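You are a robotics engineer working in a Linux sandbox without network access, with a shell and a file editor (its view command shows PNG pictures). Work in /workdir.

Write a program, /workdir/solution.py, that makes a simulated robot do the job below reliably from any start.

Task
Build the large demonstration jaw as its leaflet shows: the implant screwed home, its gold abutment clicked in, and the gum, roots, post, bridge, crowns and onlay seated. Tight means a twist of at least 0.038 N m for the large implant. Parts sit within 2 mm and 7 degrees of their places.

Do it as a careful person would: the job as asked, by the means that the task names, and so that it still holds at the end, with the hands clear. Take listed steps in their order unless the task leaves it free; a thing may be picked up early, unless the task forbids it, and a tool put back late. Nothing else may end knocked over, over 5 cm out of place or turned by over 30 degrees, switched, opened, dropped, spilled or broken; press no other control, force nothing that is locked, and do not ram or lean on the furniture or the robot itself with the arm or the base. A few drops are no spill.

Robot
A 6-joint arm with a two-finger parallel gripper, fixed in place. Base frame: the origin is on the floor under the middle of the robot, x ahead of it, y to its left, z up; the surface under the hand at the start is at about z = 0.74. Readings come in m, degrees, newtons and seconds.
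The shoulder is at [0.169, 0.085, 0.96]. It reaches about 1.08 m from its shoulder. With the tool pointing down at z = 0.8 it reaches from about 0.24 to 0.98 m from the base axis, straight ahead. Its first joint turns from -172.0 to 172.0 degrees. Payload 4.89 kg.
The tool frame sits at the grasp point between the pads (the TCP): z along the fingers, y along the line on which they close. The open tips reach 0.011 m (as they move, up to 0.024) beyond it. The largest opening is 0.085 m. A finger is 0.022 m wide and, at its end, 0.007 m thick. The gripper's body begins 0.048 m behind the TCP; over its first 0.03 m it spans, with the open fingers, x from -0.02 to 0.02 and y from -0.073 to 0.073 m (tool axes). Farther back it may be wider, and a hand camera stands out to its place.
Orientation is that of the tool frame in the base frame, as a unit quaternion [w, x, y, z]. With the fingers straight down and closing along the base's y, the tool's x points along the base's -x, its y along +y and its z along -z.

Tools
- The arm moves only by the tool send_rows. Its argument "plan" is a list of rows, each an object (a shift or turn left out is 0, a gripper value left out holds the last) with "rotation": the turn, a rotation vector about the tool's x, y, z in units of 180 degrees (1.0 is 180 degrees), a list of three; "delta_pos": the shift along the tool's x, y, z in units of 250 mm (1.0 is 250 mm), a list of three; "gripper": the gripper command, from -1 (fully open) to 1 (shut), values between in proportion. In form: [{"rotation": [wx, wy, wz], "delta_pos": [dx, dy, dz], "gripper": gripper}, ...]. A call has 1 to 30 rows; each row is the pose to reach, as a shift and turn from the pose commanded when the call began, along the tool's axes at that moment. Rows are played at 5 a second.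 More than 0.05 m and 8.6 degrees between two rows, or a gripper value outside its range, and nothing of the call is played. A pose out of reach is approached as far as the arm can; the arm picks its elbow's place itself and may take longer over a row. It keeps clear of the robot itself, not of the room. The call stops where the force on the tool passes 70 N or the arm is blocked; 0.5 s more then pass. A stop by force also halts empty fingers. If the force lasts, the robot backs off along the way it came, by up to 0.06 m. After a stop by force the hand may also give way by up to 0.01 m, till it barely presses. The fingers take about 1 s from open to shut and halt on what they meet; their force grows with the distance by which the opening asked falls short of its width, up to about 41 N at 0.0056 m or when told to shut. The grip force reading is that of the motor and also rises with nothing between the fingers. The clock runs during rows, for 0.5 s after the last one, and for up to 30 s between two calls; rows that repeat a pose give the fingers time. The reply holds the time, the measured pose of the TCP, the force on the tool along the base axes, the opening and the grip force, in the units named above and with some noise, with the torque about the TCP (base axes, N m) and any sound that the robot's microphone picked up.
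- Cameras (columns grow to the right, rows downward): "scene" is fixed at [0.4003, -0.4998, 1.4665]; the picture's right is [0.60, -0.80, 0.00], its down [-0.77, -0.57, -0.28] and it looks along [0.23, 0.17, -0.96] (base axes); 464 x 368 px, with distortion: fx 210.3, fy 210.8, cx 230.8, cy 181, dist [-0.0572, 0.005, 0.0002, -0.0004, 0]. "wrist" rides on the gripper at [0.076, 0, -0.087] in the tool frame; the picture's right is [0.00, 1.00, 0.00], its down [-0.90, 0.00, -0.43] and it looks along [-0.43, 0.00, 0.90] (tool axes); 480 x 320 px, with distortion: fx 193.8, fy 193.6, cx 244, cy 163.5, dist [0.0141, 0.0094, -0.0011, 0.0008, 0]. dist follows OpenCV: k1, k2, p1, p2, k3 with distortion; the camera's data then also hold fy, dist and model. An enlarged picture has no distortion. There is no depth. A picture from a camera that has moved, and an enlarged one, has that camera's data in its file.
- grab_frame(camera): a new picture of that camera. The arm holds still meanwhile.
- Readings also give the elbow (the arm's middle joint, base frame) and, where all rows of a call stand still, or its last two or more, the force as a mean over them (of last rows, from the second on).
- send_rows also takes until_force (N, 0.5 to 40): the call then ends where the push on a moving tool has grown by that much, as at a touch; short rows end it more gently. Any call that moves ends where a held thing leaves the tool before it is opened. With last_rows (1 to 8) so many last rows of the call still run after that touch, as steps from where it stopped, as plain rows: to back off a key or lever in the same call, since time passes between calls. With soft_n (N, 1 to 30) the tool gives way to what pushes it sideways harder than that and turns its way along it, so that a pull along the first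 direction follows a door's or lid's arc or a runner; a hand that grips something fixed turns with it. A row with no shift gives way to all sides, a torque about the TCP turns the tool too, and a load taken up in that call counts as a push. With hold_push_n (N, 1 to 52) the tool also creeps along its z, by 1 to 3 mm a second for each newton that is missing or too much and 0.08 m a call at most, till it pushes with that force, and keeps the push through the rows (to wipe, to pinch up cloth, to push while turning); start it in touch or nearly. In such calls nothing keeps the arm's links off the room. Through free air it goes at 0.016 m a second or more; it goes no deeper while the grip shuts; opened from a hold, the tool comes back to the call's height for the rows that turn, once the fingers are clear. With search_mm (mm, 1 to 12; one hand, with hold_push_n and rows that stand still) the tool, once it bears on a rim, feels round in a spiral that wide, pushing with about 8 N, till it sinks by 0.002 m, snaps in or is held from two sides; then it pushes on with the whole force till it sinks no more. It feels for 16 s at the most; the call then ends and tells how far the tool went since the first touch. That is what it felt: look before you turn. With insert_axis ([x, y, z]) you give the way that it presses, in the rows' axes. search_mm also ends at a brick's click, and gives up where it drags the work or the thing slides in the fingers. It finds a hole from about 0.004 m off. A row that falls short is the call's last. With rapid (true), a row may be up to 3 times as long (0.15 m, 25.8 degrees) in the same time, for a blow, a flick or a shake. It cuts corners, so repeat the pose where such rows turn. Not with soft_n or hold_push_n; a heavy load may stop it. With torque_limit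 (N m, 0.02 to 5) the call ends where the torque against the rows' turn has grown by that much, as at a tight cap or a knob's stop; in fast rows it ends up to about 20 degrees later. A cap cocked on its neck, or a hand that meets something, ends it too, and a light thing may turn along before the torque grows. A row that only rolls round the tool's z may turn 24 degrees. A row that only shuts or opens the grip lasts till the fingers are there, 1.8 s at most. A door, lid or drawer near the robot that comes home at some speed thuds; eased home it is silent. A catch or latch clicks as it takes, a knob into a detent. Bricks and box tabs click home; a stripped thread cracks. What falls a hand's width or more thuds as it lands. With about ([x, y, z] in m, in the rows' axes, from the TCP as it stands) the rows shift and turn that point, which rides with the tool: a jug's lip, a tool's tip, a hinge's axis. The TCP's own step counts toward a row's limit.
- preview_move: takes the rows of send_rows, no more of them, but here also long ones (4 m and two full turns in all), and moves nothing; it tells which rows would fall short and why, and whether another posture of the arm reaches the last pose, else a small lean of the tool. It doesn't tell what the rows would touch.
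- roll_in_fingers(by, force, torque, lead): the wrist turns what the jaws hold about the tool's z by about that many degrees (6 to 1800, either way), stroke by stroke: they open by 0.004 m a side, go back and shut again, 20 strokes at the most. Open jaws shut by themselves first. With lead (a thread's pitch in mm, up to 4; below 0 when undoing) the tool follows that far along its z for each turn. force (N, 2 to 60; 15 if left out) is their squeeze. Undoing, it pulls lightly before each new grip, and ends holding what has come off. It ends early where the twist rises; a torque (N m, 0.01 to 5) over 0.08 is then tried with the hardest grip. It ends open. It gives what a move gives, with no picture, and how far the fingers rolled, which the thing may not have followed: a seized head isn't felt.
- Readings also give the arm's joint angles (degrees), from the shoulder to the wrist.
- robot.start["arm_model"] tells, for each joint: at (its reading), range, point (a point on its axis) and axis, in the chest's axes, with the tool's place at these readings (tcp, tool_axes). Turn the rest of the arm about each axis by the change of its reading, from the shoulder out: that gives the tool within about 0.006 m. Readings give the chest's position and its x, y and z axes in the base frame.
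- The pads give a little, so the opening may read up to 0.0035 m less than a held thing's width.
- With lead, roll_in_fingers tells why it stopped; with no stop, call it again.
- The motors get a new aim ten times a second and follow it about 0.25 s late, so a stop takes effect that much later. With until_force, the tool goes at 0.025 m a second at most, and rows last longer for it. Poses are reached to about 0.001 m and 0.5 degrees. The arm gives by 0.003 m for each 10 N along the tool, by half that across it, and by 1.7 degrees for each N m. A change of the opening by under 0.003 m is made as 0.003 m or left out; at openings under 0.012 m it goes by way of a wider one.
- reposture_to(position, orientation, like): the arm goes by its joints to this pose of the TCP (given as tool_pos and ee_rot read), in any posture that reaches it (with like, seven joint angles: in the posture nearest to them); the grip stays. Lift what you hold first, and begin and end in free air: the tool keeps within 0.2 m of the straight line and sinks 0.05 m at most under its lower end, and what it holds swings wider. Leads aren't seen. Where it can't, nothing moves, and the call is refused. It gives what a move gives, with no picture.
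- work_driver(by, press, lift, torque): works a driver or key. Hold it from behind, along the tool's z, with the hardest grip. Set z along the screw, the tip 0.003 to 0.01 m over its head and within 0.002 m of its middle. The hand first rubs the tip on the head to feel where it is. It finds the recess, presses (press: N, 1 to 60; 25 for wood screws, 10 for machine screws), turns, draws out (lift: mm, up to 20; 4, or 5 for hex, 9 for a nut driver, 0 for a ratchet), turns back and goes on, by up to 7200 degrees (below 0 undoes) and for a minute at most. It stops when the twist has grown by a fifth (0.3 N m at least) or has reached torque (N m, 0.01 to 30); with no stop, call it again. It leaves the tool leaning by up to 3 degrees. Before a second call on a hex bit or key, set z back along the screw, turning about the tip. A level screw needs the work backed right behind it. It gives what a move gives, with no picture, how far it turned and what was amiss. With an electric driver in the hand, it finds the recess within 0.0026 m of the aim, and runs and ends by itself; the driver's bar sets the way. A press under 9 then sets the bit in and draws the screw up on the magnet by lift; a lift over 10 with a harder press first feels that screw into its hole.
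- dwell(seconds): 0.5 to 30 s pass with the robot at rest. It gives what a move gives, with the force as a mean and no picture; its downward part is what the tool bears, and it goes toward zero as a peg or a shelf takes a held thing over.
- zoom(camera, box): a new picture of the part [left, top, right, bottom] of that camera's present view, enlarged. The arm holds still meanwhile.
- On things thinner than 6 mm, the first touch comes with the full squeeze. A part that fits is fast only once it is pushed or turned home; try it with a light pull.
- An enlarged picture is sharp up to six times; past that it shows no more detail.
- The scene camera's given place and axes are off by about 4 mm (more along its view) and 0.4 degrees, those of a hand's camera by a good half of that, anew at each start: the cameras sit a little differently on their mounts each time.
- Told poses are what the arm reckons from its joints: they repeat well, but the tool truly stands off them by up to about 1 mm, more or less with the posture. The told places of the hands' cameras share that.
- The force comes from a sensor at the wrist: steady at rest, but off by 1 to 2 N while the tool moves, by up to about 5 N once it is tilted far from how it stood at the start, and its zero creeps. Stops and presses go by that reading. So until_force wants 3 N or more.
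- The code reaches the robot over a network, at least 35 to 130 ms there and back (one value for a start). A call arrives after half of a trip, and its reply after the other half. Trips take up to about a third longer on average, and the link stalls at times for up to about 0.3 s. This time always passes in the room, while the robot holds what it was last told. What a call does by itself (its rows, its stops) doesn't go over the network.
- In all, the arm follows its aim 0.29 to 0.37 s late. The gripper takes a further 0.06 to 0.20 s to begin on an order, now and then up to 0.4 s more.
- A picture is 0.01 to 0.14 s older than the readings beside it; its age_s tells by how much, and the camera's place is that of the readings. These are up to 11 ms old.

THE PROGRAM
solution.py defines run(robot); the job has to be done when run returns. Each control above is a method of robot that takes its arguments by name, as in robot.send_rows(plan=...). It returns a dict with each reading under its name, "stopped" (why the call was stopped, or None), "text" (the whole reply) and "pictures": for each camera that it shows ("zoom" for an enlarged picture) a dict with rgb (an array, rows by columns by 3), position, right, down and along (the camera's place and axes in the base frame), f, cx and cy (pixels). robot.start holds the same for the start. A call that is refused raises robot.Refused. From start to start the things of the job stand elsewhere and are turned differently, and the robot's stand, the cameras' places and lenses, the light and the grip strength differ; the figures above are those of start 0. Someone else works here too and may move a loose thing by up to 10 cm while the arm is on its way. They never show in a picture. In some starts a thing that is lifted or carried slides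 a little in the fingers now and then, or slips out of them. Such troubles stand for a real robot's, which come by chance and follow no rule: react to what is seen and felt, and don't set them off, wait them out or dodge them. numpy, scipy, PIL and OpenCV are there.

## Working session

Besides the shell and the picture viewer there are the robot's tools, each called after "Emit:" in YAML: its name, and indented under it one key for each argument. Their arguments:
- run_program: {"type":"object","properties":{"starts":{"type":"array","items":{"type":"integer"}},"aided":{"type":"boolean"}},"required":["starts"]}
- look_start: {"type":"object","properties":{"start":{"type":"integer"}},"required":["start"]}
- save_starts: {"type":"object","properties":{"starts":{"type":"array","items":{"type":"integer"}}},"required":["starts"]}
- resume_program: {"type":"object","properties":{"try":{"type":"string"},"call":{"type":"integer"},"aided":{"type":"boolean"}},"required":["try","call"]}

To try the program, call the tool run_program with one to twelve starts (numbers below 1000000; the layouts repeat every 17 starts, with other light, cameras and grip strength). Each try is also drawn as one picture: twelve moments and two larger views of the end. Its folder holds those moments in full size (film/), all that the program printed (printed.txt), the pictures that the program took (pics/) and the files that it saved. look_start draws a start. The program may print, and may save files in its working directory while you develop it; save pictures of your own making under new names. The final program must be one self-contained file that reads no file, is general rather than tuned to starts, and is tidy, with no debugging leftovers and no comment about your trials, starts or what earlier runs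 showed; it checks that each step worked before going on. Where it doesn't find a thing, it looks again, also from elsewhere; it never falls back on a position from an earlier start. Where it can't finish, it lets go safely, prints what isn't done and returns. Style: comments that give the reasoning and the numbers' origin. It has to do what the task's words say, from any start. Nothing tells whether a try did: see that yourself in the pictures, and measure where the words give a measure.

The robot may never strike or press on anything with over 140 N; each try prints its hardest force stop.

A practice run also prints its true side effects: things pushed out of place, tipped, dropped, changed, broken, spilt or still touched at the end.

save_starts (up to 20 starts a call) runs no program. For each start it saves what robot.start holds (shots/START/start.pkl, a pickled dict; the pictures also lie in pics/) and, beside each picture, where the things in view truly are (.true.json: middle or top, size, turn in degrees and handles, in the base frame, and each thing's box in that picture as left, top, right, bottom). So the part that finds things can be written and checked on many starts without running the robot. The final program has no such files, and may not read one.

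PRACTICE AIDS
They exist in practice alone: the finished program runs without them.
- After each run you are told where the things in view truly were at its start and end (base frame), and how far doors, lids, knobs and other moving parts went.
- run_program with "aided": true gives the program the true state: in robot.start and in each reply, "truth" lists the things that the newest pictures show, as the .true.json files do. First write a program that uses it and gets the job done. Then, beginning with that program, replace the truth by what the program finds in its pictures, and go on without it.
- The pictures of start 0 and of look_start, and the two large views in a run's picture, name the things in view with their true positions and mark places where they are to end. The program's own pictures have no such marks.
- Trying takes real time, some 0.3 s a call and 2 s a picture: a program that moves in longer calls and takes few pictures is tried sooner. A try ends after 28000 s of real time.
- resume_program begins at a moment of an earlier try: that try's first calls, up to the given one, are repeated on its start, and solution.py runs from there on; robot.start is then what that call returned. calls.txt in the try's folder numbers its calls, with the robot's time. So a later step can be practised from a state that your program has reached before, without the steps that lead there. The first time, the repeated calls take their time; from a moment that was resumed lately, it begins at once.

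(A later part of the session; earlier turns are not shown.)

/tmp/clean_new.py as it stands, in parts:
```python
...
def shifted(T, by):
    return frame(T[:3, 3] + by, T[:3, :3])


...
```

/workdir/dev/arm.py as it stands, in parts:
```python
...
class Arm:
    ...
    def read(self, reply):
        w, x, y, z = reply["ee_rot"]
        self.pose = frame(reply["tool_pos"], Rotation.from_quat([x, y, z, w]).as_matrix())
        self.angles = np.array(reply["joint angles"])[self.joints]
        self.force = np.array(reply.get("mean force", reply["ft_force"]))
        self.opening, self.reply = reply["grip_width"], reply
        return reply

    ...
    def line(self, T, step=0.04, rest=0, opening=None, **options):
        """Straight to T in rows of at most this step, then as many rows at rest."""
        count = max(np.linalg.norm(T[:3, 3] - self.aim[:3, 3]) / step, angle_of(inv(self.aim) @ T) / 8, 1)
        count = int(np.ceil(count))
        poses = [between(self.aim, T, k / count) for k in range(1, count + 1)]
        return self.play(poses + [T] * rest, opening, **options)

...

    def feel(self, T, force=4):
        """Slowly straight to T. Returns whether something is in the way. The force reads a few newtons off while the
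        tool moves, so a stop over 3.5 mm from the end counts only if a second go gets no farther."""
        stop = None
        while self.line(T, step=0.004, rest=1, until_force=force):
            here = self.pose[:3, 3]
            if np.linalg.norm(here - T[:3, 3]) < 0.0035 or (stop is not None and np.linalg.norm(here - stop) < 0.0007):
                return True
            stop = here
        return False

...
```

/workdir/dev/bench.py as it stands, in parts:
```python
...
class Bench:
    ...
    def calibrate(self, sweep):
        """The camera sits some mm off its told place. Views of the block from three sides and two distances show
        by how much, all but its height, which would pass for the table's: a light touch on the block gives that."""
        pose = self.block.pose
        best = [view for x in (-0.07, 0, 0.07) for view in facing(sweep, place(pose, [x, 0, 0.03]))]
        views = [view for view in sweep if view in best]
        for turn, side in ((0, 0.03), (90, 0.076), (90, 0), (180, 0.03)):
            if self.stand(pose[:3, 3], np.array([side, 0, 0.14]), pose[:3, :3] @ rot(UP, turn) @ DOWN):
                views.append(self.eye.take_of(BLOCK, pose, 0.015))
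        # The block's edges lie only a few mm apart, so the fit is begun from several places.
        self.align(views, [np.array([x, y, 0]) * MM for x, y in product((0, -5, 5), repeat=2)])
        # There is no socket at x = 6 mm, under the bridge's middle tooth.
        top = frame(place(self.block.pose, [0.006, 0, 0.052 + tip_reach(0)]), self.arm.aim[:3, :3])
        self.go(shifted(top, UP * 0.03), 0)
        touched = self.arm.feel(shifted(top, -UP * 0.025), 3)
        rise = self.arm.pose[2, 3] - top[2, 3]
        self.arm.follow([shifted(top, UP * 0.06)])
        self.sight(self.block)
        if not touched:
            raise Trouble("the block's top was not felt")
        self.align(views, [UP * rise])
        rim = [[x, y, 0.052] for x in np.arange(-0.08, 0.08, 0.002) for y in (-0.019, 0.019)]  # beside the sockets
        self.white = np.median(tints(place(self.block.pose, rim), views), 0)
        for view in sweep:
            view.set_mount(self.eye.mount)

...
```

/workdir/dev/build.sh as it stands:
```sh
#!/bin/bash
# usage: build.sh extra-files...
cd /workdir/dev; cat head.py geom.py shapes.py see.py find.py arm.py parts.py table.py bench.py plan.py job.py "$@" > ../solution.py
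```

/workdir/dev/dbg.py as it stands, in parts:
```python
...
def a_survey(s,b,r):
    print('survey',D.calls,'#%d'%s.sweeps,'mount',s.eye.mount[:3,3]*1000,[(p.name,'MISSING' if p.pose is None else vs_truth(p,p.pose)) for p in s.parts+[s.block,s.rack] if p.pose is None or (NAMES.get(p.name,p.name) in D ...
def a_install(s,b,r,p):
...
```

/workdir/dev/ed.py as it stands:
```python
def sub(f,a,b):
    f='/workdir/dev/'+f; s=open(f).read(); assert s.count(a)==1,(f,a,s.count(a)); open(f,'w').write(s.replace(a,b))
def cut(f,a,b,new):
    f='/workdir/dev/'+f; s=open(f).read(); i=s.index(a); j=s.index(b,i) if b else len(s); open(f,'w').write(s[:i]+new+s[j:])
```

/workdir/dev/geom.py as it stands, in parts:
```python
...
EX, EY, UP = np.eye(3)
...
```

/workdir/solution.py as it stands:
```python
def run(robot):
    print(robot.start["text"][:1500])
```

Emit:
resume_program:
  try: "032_start88"
  call: 93

```text
start 88: the program ran to its end; ended at 170 s after 0 calls; force stops 1, the hardest at 70 N; side effects: dj implant is still touched; picture: runs/035_start88/film.png
truly, at the start (base frame, m): demonstration jaw block middle [0.494, -0.52, 0.769], turned -94.0 degrees; gum strip middle [0.585, -0.525, 0.745], turned -90.0 degrees; hollow canine root middle [0.303, -0.54, 0.763], turned 174.0 degrees; premolar root middle [0.468, -0.702, 0.769], turned 140.0 degrees; molar root middle [0.304, -0.491, 0.769], turned 176.0 degrees; drilled molar middle [0.48, -0.275, 0.769], turned 10.0 degrees; core post middle [0.379, -0.404, 0.776], turned -91.0 degrees; molar onlay middle [0.371, -0.685, 0.779], turned -91.0 degrees; large bridge middle [0.544, -0.341, 0.753], turned 175.0 degrees; large pointed crown middle [0.545, -0.697, 0.756], turned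 67.0 degrees; large implant crown middle [0.651, -0.625, 0.753], turned 101.0 degrees; large implant middle [0.299, -0.675, 0.747], turned 67.0 degrees; implant abutment middle [0.374, -0.591, 0.779], turned -91.0 degrees; root rack middle [0.376, -0.521, 0.758], turned -91.0 degrees; address label middle [0.572, -0.195, 0.815], turned -90.0 degrees; label feeder middle [0.606, -0.195, 0.777], turned -90.0 degrees
truly, at the end (base frame, m): demonstration jaw block middle [0.494, -0.52, 0.769], turned -93.0 degrees; gum strip middle [0.585, -0.525, 0.745], turned -90.0 degrees; hollow canine root middle [0.303, -0.54, 0.763], turned 174.0 degrees; premolar root middle [0.468, -0.702, 0.769], turned 140.0 degrees; molar root middle [0.304, -0.491, 0.769], turned 176.0 degrees; drilled molar middle [0.48, -0.275, 0.769], turned 10.0 degrees; core post middle [0.379, -0.404, 0.776], turned -91.0 degrees; molar onlay middle [0.371, -0.685, 0.779], turned -91.0 degrees; large bridge middle [0.544, -0.341, 0.753], turned 175.0 degrees; large pointed crown middle [0.545, -0.697, 0.756], turned 67.0 degrees; large implant crown middle [0.651, -0.625, 0.753], turned 101.0 degrees; large implant middle [0.497, -0.474, 0.792], turned 89.0 degrees; implant abutment middle [0.374, -0.592, 0.779], turned -91.0 degrees; root rack middle [0.376, -0.521, 0.758], turned -91.0 degrees; address label middle [0.572, -0.195, 0.815], turned -90.0 degrees; label feeder middle [0.606, -0.195, 0.777], turned -90.0 degrees
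truly, parts that move: blue mailer right outer wall turns from 90 (shut) to 0 (open) degrees: -0 at the start, -0 to -0 on the way, -0 at the end; blue mailer right wall top turns from 90 (shut) to 0 (open) degrees: 0 at the start, 0 to 0 on the way, 0 at the end; blue mailer right front ear turns from 90 (shut) to 0 (open) degrees: -0 at the start, -0 to -0 on the way, -0 at the end; blue mailer right inner wall turns from 90 (shut) to 0 (open) degrees: 0 at the start, 0 to 0 on the way, 0 at the end; blue mailer right lid wing turns from 90 (shut) to 0 (open) degrees: 0 at the start, 0 to 0 on the way, 0 at the end
1.34 times; it has an f, cx and cy of its own
```

Emit:
resume_program:
  try: "032_start88"
  call: 62

```text
start 88: the program ran to its end; ended at 120 s after 0 calls; force stops 1, the hardest at 70 N; side effects: dj implant is still touched; picture: runs/036_start88/film.png
truly, at the start (base frame, m): demonstration jaw block middle [0.494, -0.52, 0.769], turned -94.0 degrees; gum strip middle [0.585, -0.525, 0.745], turned -90.0 degrees; hollow canine root middle [0.303, -0.54, 0.763], turned 174.0 degrees; premolar root middle [0.468, -0.702, 0.769], turned 140.0 degrees; molar root middle [0.304, -0.491, 0.769], turned 176.0 degrees; drilled molar middle [0.48, -0.275, 0.769], turned 10.0 degrees; core post middle [0.379, -0.404, 0.776], turned -91.0 degrees; molar onlay middle [0.371, -0.685, 0.779], turned -91.0 degrees; large bridge middle [0.544, -0.341, 0.753], turned 175.0 degrees; large pointed crown middle [0.545, -0.697, 0.756], turned 67.0 degrees; large implant crown middle [0.651, -0.625, 0.753], turned 101.0 degrees; large implant middle [0.299, -0.675, 0.747], turned 67.0 degrees; implant abutment middle [0.374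, -0.591, 0.779], turned -91.0 degrees; root rack middle [0.376, -0.521, 0.758], turned -91.0 degrees; address label middle [0.572, -0.195, 0.815], turned -90.0 degrees; label feeder middle [0.606, -0.195, 0.777], turned -90.0 degrees
truly, at the end (base frame, m): demonstration jaw block middle [0.494, -0.52, 0.769], turned -94.0 degrees; gum strip middle [0.585, -0.525, 0.745], turned -90.0 degrees; hollow canine root middle [0.303, -0.54, 0.763], turned 174.0 degrees; premolar root middle [0.468, -0.702, 0.769], turned 140.0 degrees; molar root middle [0.304, -0.491, 0.769], turned 176.0 degrees; drilled molar middle [0.48, -0.275, 0.769], turned 10.0 degrees; molar onlay middle [0.371, -0.685, 0.779], turned -91.0 degrees; large bridge middle [0.544, -0.341, 0.753], turned 175.0 degrees; large pointed crown middle [0.545, -0.697, 0.756], turned 67.0 degrees; large implant crown middle [0.651, -0.625, 0.753], turned 101.0 degrees; large implant middle [0.3, -0.675, 0.747], turned 62.0 degrees; implant abutment middle [0.374, -0.591, 0.779], turned -91.0 degrees; root rack middle [0.376, -0.521, 0.758], turned -91.0 degrees
truly, parts that move: blue mailer right outer wall turns from 90 (shut) to 0 (open) degrees: -0 at the start, -0 to -0 on the way, -0 at the end; blue mailer right wall top turns from 90 (shut) to 0 (open) degrees: 0 at the start, 0 to 0 on the way, 0 at the end; blue mailer right front ear turns from 90 (shut) to 0 (open) degrees: -0 at the start, -0 to -0 on the way, -0 at the end; blue mailer right inner wall turns from 90 (shut) to 0 (open) degrees: 0 at the start, 0 to 0 on the way, 0 at the end; blue mailer right lid wing turns from 90 (shut) to 0 (open) degrees: 0 at the start, 0 to 0 on the way, 0 at the end
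time_s: 120.0
tool_pos: [0.2823, -0.6879, 0.7686]
ee_rot: [-0.094, 0.906, 0.297, 0.287]
ft_force: [0.1, -1.0, -1.5]
mean force: [0.09, -0.99, -1.49]
moment: [0.23, -0.07, 0.0]
grip_width: 0.0147
finger_force: 36.8
joint angles: [-91.8, 53.5, 0.0, 68.3, 98.4, 63.0, 46.2]
elbow: [0.056, -0.3419, 1.2132]
joints allow a turn about the tool's z of: [120.0, -220.0]
chest position: [0.0001, 0.0001, 0.96]
chest axes: [[1.0, 0.0, 0.0], [0.0, 1.0, 0.0], [0.0, 0.0, 1.0]]
stops so far: 1, the hardest at 70 N
```

Emit:
resume_program:
  try: "032_start88"
  call: 47

```text
start 88: the program ran to its end; ended at 62 s after 0 calls; force stops 1, the hardest at 70 N; side effects: dj block is still touched; picture: runs/037_start88/film.png
truly, at the start (base frame, m): demonstration jaw block middle [0.494, -0.52, 0.769], turned -94.0 degrees; gum strip middle [0.585, -0.525, 0.745], turned -90.0 degrees; hollow canine root middle [0.303, -0.54, 0.763], turned 174.0 degrees; premolar root middle [0.468, -0.702, 0.769], turned 140.0 degrees; molar root middle [0.304, -0.491, 0.769], turned 176.0 degrees; drilled molar middle [0.48, -0.275, 0.769], turned 10.0 degrees; core post middle [0.379, -0.404, 0.776], turned -91.0 degrees; molar onlay middle [0.371, -0.685, 0.779], turned -91.0 degrees; large bridge middle [0.544, -0.341, 0.753], turned 175.0 degrees; large pointed crown middle [0.545, -0.697, 0.756], turned 67.0 degrees; large implant crown middle [0.651, -0.625, 0.753], turned 101.0 degrees; large implant middle [0.299, -0.675, 0.747], turned 67.0 degrees; implant abutment middle [0.374, -0.591, 0.779], turned -91.0 degrees; root rack middle [0.376, -0.521, 0.758], turned -91.0 degrees; address label middle [0.572, -0.195, 0.815], turned -90.0 degrees; label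 feeder middle [0.606, -0.195, 0.777], turned -90.0 degrees
truly, at the end (base frame, m): demonstration jaw block middle [0.494, -0.52, 0.769], turned -94.0 degrees; gum strip middle [0.585, -0.525, 0.745], turned -90.0 degrees; hollow canine root middle [0.303, -0.54, 0.763], turned 174.0 degrees; premolar root middle [0.468, -0.702, 0.769], turned 140.0 degrees; molar root middle [0.304, -0.491, 0.769], turned 176.0 degrees; drilled molar middle [0.48, -0.275, 0.769], turned 10.0 degrees; molar onlay middle [0.371, -0.685, 0.779], turned -91.0 degrees; large bridge middle [0.544, -0.341, 0.753], turned 175.0 degrees; large pointed crown middle [0.545, -0.697, 0.756], turned 67.0 degrees; large implant crown middle [0.651, -0.625, 0.753], turned 101.0 degrees; large implant middle [0.299, -0.675, 0.747], turned 67.0 degrees; implant abutment middle [0.374, -0.591, 0.779], turned -91.0 degrees; root rack middle [0.376, -0.521, 0.758], turned -91.0 degrees; demonstration jaw leaflet middle [0.819, -0.468, 0.873], turned -92.0 degrees; address label middle [0.572, -0.195, 0.815], turned -90.0 degrees; label feeder middle [0.606, -0.195, 0.777], turned -90.0 degrees
truly, parts that move: blue mailer right outer wall turns from 90 (shut) to 0 (open) degrees: -0 at the start, -0 to -0 on the way, -0 at the end; blue mailer right wall top turns from 90 (shut) to 0 (open) degrees: 0 at the start, 0 to 0 on the way, 0 at the end; blue mailer right front ear turns from 90 (shut) to 0 (open) degrees: -0 at the start, -0 to -0 on the way, -0 at the end; blue mailer right inner wall turns from 90 (shut) to 0 (open) degrees: 0 at the start, 0 to 0 on the way, 0 at the end; blue mailer right lid wing turns from 90 (shut) to 0 (open) degrees: 0 at the start, 0 to 0 on the way, 0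 at the end
time_s: 62.1
tool_pos: [0.4931, -0.5259, 0.8159]
ee_rot: [0.001, -0.682, 0.731, 0.001]
ft_force: [-0.4, 0.8, 2.7]
moment: [0.02, -0.04, 0.0]
grip_width: 0.0
finger_force: 26.9
joint angles: [-61.9, 37.4, 0.0, 90.3, 127.6, 90.0, -147.9]
elbow: [0.1881, -0.2241, 1.298]
joints allow a turn about the tool's z of: [320.0, -20.0]
chest position: [0.0001, 0.0001, 0.96]
chest axes: [[1.0, 0.0, 0.0], [0.0, 1.0, 0.0], [0.0, 0.0, 1.0]]
stops so far: 1, the hardest at 70 N
stopped in row 9: the force on the tool passed its limit at 70 N (the readings are from after the stop); the commanded pose is now the measured one
```

```bash
cd /workdir/dev; python - <<'E'
exec(open('/workdir/dev/ed.py').read())
sub('arm.py','def feel(self, T, force=4):','def feel(self, T, force=4, step=0.004):')
sub('arm.py','while self.line(T, step=0.004, rest=1, until_force=force):','while self.line(T, step, rest=1, until_force=force):')
sub('bench.py','''        # There is no socket at x = 6 mm, under the bridge's middle tooth.
''','''        # There is no socket at x = 6 mm, under the bridge's middle tooth. Shut fingertips are hard, so they go slowly.
''')
sub('bench.py','touched = self.arm.feel(shifted(top, -UP * 0.025), 3)','touched = self.arm.feel(shifted(top, -UP * 0.025), 3, 0.0012)')
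sub('dbg.py',"'mount',s.eye.mount[:3,3]*1000,","'mount',s.eye.mount[:3,3]*1000,'level %.2f'%(s.block.pose[2,3]*1000),")
E
./build.sh; awk 'length>120' ../solution.py; cat plan.py; grep -h "until_force': 3" /workdir/runs/03[13]*/replies.txt | cut -c1-130 | head -24
```

```text
class Grasp(NamedTuple):
    tool: np.ndarray  # the tool's pose in the part's frame
    width: float  # of the part between the pads
    opening: float  # of the fingers on their way down


def grasps(part, pose, level):
    """Ways to take hold of a part at this pose, the best first. The pads close along a level line on two opposite
    sides, and the tool may lean about that line."""
    axis, middle = pose[:3, 2], part.shape.middle
    standing, hold = abs(axis[2]) > 0.95, place(pose, [middle[0], middle[1], part.grip])
    if standing:
        turns = (0, 180, 90, 270) + ((30, 210, 150, 330, 60, 240, 120, 300) if part.twins == ROUND else ())
        lines = [(rot(axis, turn) @ pose[:3, 1], hold) for turn in turns]
    else:
        across = unit(np.cross(axis, UP))
        lines = [(side * across, point) for point in (hold, place(pose, middle)) for side in (1, -1)]
        if abs(axis[2]) < 0.15:  # end to end, where there is no room at its sides
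            lines += [(np.cross(across, side * UP), place(pose, middle)) for side in (1, -1)]
    cloud = place(pose, part.shape.cloud)
    for lean, (y, hold), higher in product((0, 12, -12, 24, -24, 35, -35, 45, -45, 55, -55), lines, (0, 0.0015, 0.003)):
        if higher and hold[2] - level < 0.02:
            continue
        hold = hold + UP * higher  # out of the way of the rack's or the gum's top
        z = rot(y, lean) @ (-axis if axis[2] > 0.95 else -UP)
        z = unit(z - y * (y @ z))
        R = np.c_[np.cross(y, z), y, z]
        # The pads' lowest corner goes this far under the hold, but stays 2 mm over the table. The hold then lies
        # in the middle of the level line across the pad, whose half width is 11 mm.
        sin, cos = abs(R[2, 0]) + 1e-9, -R[2, 2]
        depth = min((part.depth if standing else 0.006) * cos + 0.011 * sin, hold[2] - level - 0.002)
        if depth < 0.0022:
            continue
        aside = max(0.0, 0.011 - depth / (2 * sin))
        tips = hold + R @ [aside * np.sign(R[2, 0]), 0, (depth - (0.011 - aside) * sin) / cos]
        yield from closings(pose, cloud, tips, R)


def pinches(part, pose, level, lines, leans):
    """Any grasps that close along these level lines and will do to carry a fallen part, the surest first. The pads
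    touch it at least 1.5 mm inside their faces, at points that are opposite to within the 20 degrees that their
    friction safely holds."""
    cloud, middle = place(pose, part.shape.cloud), place(pose, part.shape.middle)
    heights = np.linspace(max(cloud[:, 2].min(), level) + 0.0014, cloud[:, 2].max() - 0.004, 5)
    scored = []
    for line, lean in product(lines, leans):
        z = rot(line, lean) @ -UP
        R = np.c_[np.cross(line, z), line, z]
        for aside, height in product(np.linspace(-1, 1, 19) * part.shape.radius, heights):
            tips = np.r_[middle[:2] + aside * unit(R[:2, 0]), height + 0.011 * abs(R[2, 0])]
            x, y, z = ((cloud - tips) @ R).T
            inset = np.minimum(0.011 - np.abs(x), -z)
            between = y[inset > 0]
            if len(between) and np.ptp(between) > 0.008:
                touches = [(side * y > (side * between).max() - 0.0005) & (inset > 0.0015) for side in (1, -1)]
                if all(touch.any() for touch in touches):
                    skew = cdist(*[np.c_[x[touch], z[touch]] for touch in touches]).min() / np.ptp(between)
                    sure = min(0.005, *[inset[touch].max() for touch in touches]) - 0.01 * skew - 1e-5 * abs(lean)
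                    scored += [(sure - 0.01 * abs(aside), tips, R)] * bool(skew < 0.36)
    for _, tips, R in sorted(scored, key=first, reverse=True):
        yield from closings(pose, cloud, tips, R)


def closings(pose, cloud, tips, R):
    """The grasps with the fingertips here, centred on what lies between them: with room to spare, or with little."""
    x, y, z = ((cloud - tips) @ R).T
    gripped = y[(np.abs(x) < 0.011) & (z < 0)]
    centre, width = (gripped.max() + gripped.min()) / 2, np.ptp(gripped)
    # The fingers come straight down, so a leaning pad passes more of the part than it ends up on.
    slid = x + R[2, 0] / R[2, 2] * (0.002 - z)
    passed = 2 * np.abs(y[(np.minimum(x, slid) < 0.014) & (np.maximum(x, slid) > -0.014) & (z < 0.002)] - centre).max()
    tool = inv(pose) @ frame(tips + R @ [0, centre, -tip_reach(width)], R) if passed < OPEN else None
    return [Grasp(tool, width, passed + spare) for spare in (0.013, 0.007) if passed + spare < OPEN]


MILD, STEEP = 56.5, 72  # degrees that the tool may lean; at the latter the gripper's body is just over the table


class Planner:
    """Chooses the next move of a part, as (grasp, target, rise), or None. A part goes into the jaw only with the tool
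    upright and closing across the jaw, where the fingers pass its neighbours. If it can't be taken so, it is first
    stood in the rack or on the table, turned towards upright, or just carried to a better spot."""

    def __init__(self, bench, part, margin, lean):
        self.arm, self.table, self.part, self.block, self.lean = bench.arm, bench.table, part, bench.block.pose, lean
        self.floor = self.table.floor(bench.bodies(part), margin)
        self.room = self.table.distances((self.floor > self.table.level + MM) | ~self.table.top)
        # Spots near the block are best; the flat card at the table's end is a last resort.
        spots = self.table.peaks(np.minimum(self.room, 0.07 + self.room / 100), 0.04, 0)
        self.spots = sorted((spot for spot in spots if 0.4 < np.linalg.norm(spot[:2]) < 0.88), key=lambda spot:
                            np.linalg.norm(spot - self.block[:3, 3]) + 0.3 * self.table.card[self.table.cells(spot)])
        self.slots = []
        if part.slot is not None and bench.rack.pose is not None:
            slot = bench.rack.pose @ part.slot
            if self.floor[self.table.cells(slot[:3, 3])] < bench.rack.pose[2, 3] + RACK.high[2] + 0.002:
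                self.slots = part.twins_of(slot, 8 if part.shape is POST else 2)  # the post's pin is round

    def rise_needed(self, pose, grasp, most=0.0):
        """How far over this pose the part must stay for the hand to keep 1.2 mm clear. None if that is over the most,
        if the tool leans too far, or by over 18 degrees sideways, or if the arm can't get there."""
        T = pose @ grasp.tool
        if abs(T[2, 1]) > 0.32 or T[2, 2] > -np.cos(np.radians(self.lean)):
            return None
        hand = hand_cloud(round(grasp.width / MM), round(grasp.opening / MM))
        for points in (hand[::41], hand):
            rise = 0.0012 - self.table.gap(self.floor, place(T, points))
            if rise > most:
                return None
        angles = self.arm.solve(shifted(T, UP * 0.06))
        if angles is None or self.table.gap(self.floor, self.arm.links(angles)) < 0.07:
            return None
        return max(rise, 0.0)

    def on_table(self, R, count=32):
        """Free places for the part, turned so in the block's frame, at eight headings. It may fall by 2 mm."""
        rest = self.part.shape.grounded(R)
        poses = (frame(spot, self.block[:3, :3] @ rot(UP, heading)) @ rest
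                 for spot in self.spots for heading in (0, 180, 90, 270, 45, 135, 225, 315))
        return list(islice(((pose, 0.002) for pose in poses if self.room_at(pose) > 0.012), count))

    def room_at(self, pose):
        """How far the part is from all else, as seen from above."""
        return self.room[self.table.cells(place(pose, self.part.shape.points))].min()

    def match(self, pose, holds, stations, leads_on=None):
        """The first of these grasps that takes the part to one of these (station, drop) with a way on from it."""
        dead = set()
        for grasp in holds:
            if len(dead) < len(stations) and self.rise_needed(pose, grasp) is not None:
                for number, (station, drop) in enumerate(stations):
                    rise = None if number in dead else self.rise_needed(station, grasp, drop)
                    if rise is not None:
                        if leads_on is None or leads_on(station):
                            return grasp, station, rise
                        dead.add(number)
        return None

    def seating(self, pose):
        part = self.part
        for grasp in grasps(part, pose, self.table.level):
            for seat in part.twins_of(self.block @ part.seat):
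                T = seat @ grasp.tool
                # Where the part nearly sits already, the fingers pass as they did when it was brought.
                there = pose is part.pose and part.near(seat) and abs(part.like(pose, seat)[:3, 1] @ seat[:3, 1]) > 0.93
                if (T[2, 2] < -0.999 and abs(T[:3, 1] @ self.block[:3, 1]) > 0.999
                        and self.arm.solve(shifted(T, UP * 0.06)) is not None
                        and (there or self.rise_needed(pose, grasp) is not None)):
                    return grasp, seat, 0.0
        return None

    def staging(self, pose):
        """Stand it where it can be taken to its seat from."""
        stations = [(slot, self.part.drop) for slot in self.slots] or self.on_table(np.eye(3))
        return self.match(pose, grasps(self.part, pose, self.table.level), stations, self.seating)

    def righting(self, pose):
        """Turn a fallen part about the line between the pads, as far as the hand can."""
        if tilt_of(pose) > 160:
            lines = [rot(UP, yaw_of(pose) + turn) @ EY for turn in range(0, 360, 45)]
        else:
            lines = [unit(np.cross(pose[:3, 2], UP))] * bool(tilt_of(pose) > 18)
        holds = [list(pinches(self.part, pose, self.table.level, (line, -line), range(-70, 71, 7))) for line in lines]
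        groups = [(rank, some, stations)
                  for line, some in zip(lines, holds) for rank, stations in self.turned(pose, line).items()]
        moves = (self.match(pose, some, stations) for _, some, stations in sorted(groups, key=first))
        return next(filter(None, moves), None)

    def turned(self, pose, line):
        """Stations by rank for a part turned about this line: its slot, or else the table, if it
        comes to lie more nearly upright there even when it sways by 10 degrees. The less it has to tip, the better."""
        part, tilt, groups = self.part, tilt_of(pose), defaultdict(list)
        for left in np.arange(0, tilt - 17, 7):
            if left <= part.slant:
                # It slants about the middle of its peg, raised so that its flange clears the rim.
                angle = np.radians(left)
                slant = np.r_[UP * part.shape.high[0] * np.sin(angle), -angle * line @ pose[:3, :3]]
                groups[-1, 0] += [(slot @ twist(slant, 0.004 * UP), part.drop) for slot in self.slots]
            ways = [self.block[:3, :3].T @ rot(line, tilt - left + sway) @ pose[:3, :3] for sway in (0, -10, 10)]
            ends = [tilt_of(part.shape.settled(R)) for R in ways]
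            if max(ends) < tilt - 25 and np.ptp(ends) < 25 and (part.slot is None or min(ends) > 80):
                groups[round(ends[0] / 25), abs(left - ends[0]) // 15] += self.on_table(ways[0])
        return groups

    def shifting(self, pose):
        """Carry it, more or less as it lies, to where one of the other moves can be made."""
        part, R = self.part, self.block[:3, :3].T @ pose[:3, :3]
        settled = np.copy if self.room_at(pose) > 0 else part.shape.settled  # if it leans on nothing, it lies stably

        def leads_on(station):
            lying = frame(np.r_[place(station, part.shape.middle)[:2], self.table.level])
            lying = lying @ part.shape.grounded(settled(station[:3, :3]))
            return self.seating(lying) or self.staging(lying) or (self.lean == STEEP and self.righting(lying))

        lines = [rot(UP, turn) @ EX for turn in range(0, 360, 15)]
        holds = chain(grasps(part, pose, self.table.level), pinches(part, pose, self.table.level, lines, (0, 20, -20)))
        return self.match(pose, holds, self.on_table(settled(R)) + self.on_table(R), leads_on)

    def parking(self, tool, width):
        """(station, rise) for the part in the hand: where it came from, else upright, else as it is turned now."""
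        grasp = Grasp(tool, width, width + 0.007)
        stations = [(self.part.pose, 0.002)] + [(slot, self.part.drop) for slot in self.slots]
        now = inv(self.block) @ self.arm.pose @ inv(tool)
        for station, drop in stations + self.on_table(np.eye(3)) + self.on_table(now[:3, :3]):
            rise = self.rise_needed(station, grasp, drop)
            if rise is not None:
                return station, rise
        raise Trouble("there is no place to put it down")


def next_move(bench, part, aside=False):
    """Few moves and mild leans are best, but a margin (in cells of 2 mm) is better than none, and it grows
    each time that the fingers have met something. Also returns whether the target is the seat."""
    seating, staging, righting, shifting = Planner.seating, Planner.staging, Planner.righting, Planner.shifting
    tiers = {MILD: [(seating, 2), (seating, 1), (staging, 2), (seating, 0), (staging, 1), (shifting, 2), (shifting, 1)],
             STEEP: [(righting, 2), (shifting, 2), (righting, 1), (shifting, 1), (staging, 0), (shifting, 0)]}
    for lean, kinds in tiers.items():
        for kind, margin in kinds:
            move = not (aside and kind is seating) and kind(Planner(bench, part, margin + part.bumps, lean), part.pose)
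            if move:
                return *move, kind is seating
    return None
48 send_rows 15 {'until_force': 3} [ 684.2 -481.3  816.3] F [0.8, -0.2, 0.2] M [0.0, 0.12, 0.01] w 0.0 stopped in row 11: the forc
49 send_rows 7 {'until_force': 3} [ 684.1 -481.2  816.3] F [0.9, 0.0, -0.5] M [-0.01, 0.13, 0.01] w 0.0 stopped in row 2: the forc
403 send_rows 5 {'until_force': 36} [ 683.7 -429.3  832.6] F [-2.3, 2.4, 28.0] M [0.07, 0.2, -0.02] w 11.2 
47 send_rows 15 {'until_force': 3} [ 521.9 -606.5  815.9] F [0.8, -0.6, 1.2] M [0.01, 0.07, 0.0] w 0.0 stopped in row 11: the forc
48 send_rows 7 {'until_force': 3} [ 521.9 -606.4  815.9] F [0.7, -0.5, 0.9] M [0.03, 0.08, 0.0] w 0.0 stopped in row 2: the force 
47 send_rows 15 {'until_force': 3} [ 623.4 -381.4  815.8] F [0.0, -0.6, 1.4] M [0.04, -0.05, 0.01] w 0.0 stopped in row 10: the fo
48 send_rows 8 {'until_force': 3} [ 623.3 -381.3  815.8] F [-0.2, -0.1, 0.6] M [-0.02, -0.06, 0.01] w 0.0 stopped in row 2: the fo
49 send_rows 15 {'until_force': 3} [333.1 670.6 815.5] F [-0.4, 0.1, 0.5] M [0.0, -0.03, 0.01] w 0.0 stopped in row 11: the force 
50 send_rows 7 {'until_force': 3} [333.1 670.5 815.5] F [-0.1, -0.1, 0.5] M [0.02, 0.02, 0.01] w 0.0 stopped in row 2: the force o
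346 send_rows 5 {'until_force': 36} [297.4 708.9 832. ] F [-3.4, -3.5, 28.8] M [-0.13, 0.13, 0.03] w 11.2 
48 send_rows 15 {'until_force': 3} [ 493.8 -526.   815.4] F [0.3, -0.1, 0.5] M [-0.04, 0.0, 0.02] w 0.0 stopped in row 10: the for
49 send_rows 8 {'until_force': 3} [ 493.8 -526.   815.4] F [0.2, 0.1, 0.1] M [-0.06, 0.0, 0.02] w 0.0 stopped in row 2: the force 
47 send_rows 15 {'until_force': 3} [ 597.  -454.9  815.5] F [0.6, 0.3, 0.7] M [-0.09, 0.05, 0.01] w 0.0 stopped in row 11: the for
48 send_rows 7 {'until_force': 3} [ 596.9 -454.9  815.5] F [0.5, 0.1, 0.5] M [-0.06, 0.05, 0.02] w 0.0 stopped in row 2: the force
48 send_rows 15 {'until_force': 3} [ 588.3 -415.6  815.4] F [0.1, 0.0, 0.5] M [-0.04, -0.01, 0.01] w 0.0 stopped in row 10: the fo
49 send_rows 8 {'until_force': 3} [ 588.2 -415.6  815.4] F [0.0, -0.1, 0.2] M [-0.03, -0.03, 0.02] w 0.0 stopped in row 2: the for
48 send_rows 15 {'until_force': 3} [ 629.4 -484.3  815.3] F [0.8, 0.8, 0.7] M [-0.14, 0.1, 0.01] w 0.0 stopped in row 10: the forc
49 send_rows 7 {'until_force': 3} [ 629.3 -484.2  815.3] F [0.4, 1.4, 0.4] M [-0.19, 0.07, 0.01] w 0.0 stopped in row 2: the force
47 send_rows 15 {'until_force': 3} [ 575.5 -446.8  815.7] F [0.6, -0.3, 0.8] M [-0.01, 0.07, 0.01] w 0.0 stopped in row 11: the fo
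48 send_rows 7 {'until_force': 3} [ 575.5 -446.8  815.7] F [0.4, -0.2, 0.6] M [0.0, 0.05, 0.01] w 0.0 stopped in row 2: the force 
47 send_rows 15 {'until_force': 3} [ 595.8 -422.4  816.3] F [-0.1, -0.4, 0.4] M [0.03, -0.01, 0.0] w 0.0 stopped in row 9: the for
48 send_rows 9 {'until_force': 3} [ 595.7 -422.3  816.3] F [0.1, -0.2, 0.5] M [0.04, 0.01, 0.0] w 0.0 stopped in row 2: the force 
48 send_rows 15 {'until_force': 3} [ 517.1 -559.8  815.8] F [0.7, 0.3, 0.4] M [-0.02, 0.09, 0.02] w 0.0 stopped in row 11: the for
49 send_rows 7 {'until_force': 3} [ 517.  -559.8  815.8] F [0.5, 0.2, 0.2] M [0.0, 0.08, 0.02] w 0.0 stopped in row 2: the force o
```

```bash
cd /workdir/dev; sed -i 's/-UP \* 0.025), 3, 0.0012)/-UP * 0.025), step=0.0012)/' bench.py; ./build.sh; awk 'length>120' ../solution.py; python -m pyflakes ../solution.py 2>/dev/null | head; python -c "import ast;ast.parse(open('/workdir/solution.py').read())"; grep -c "pickle" ../solution.py
```

```text
0
```

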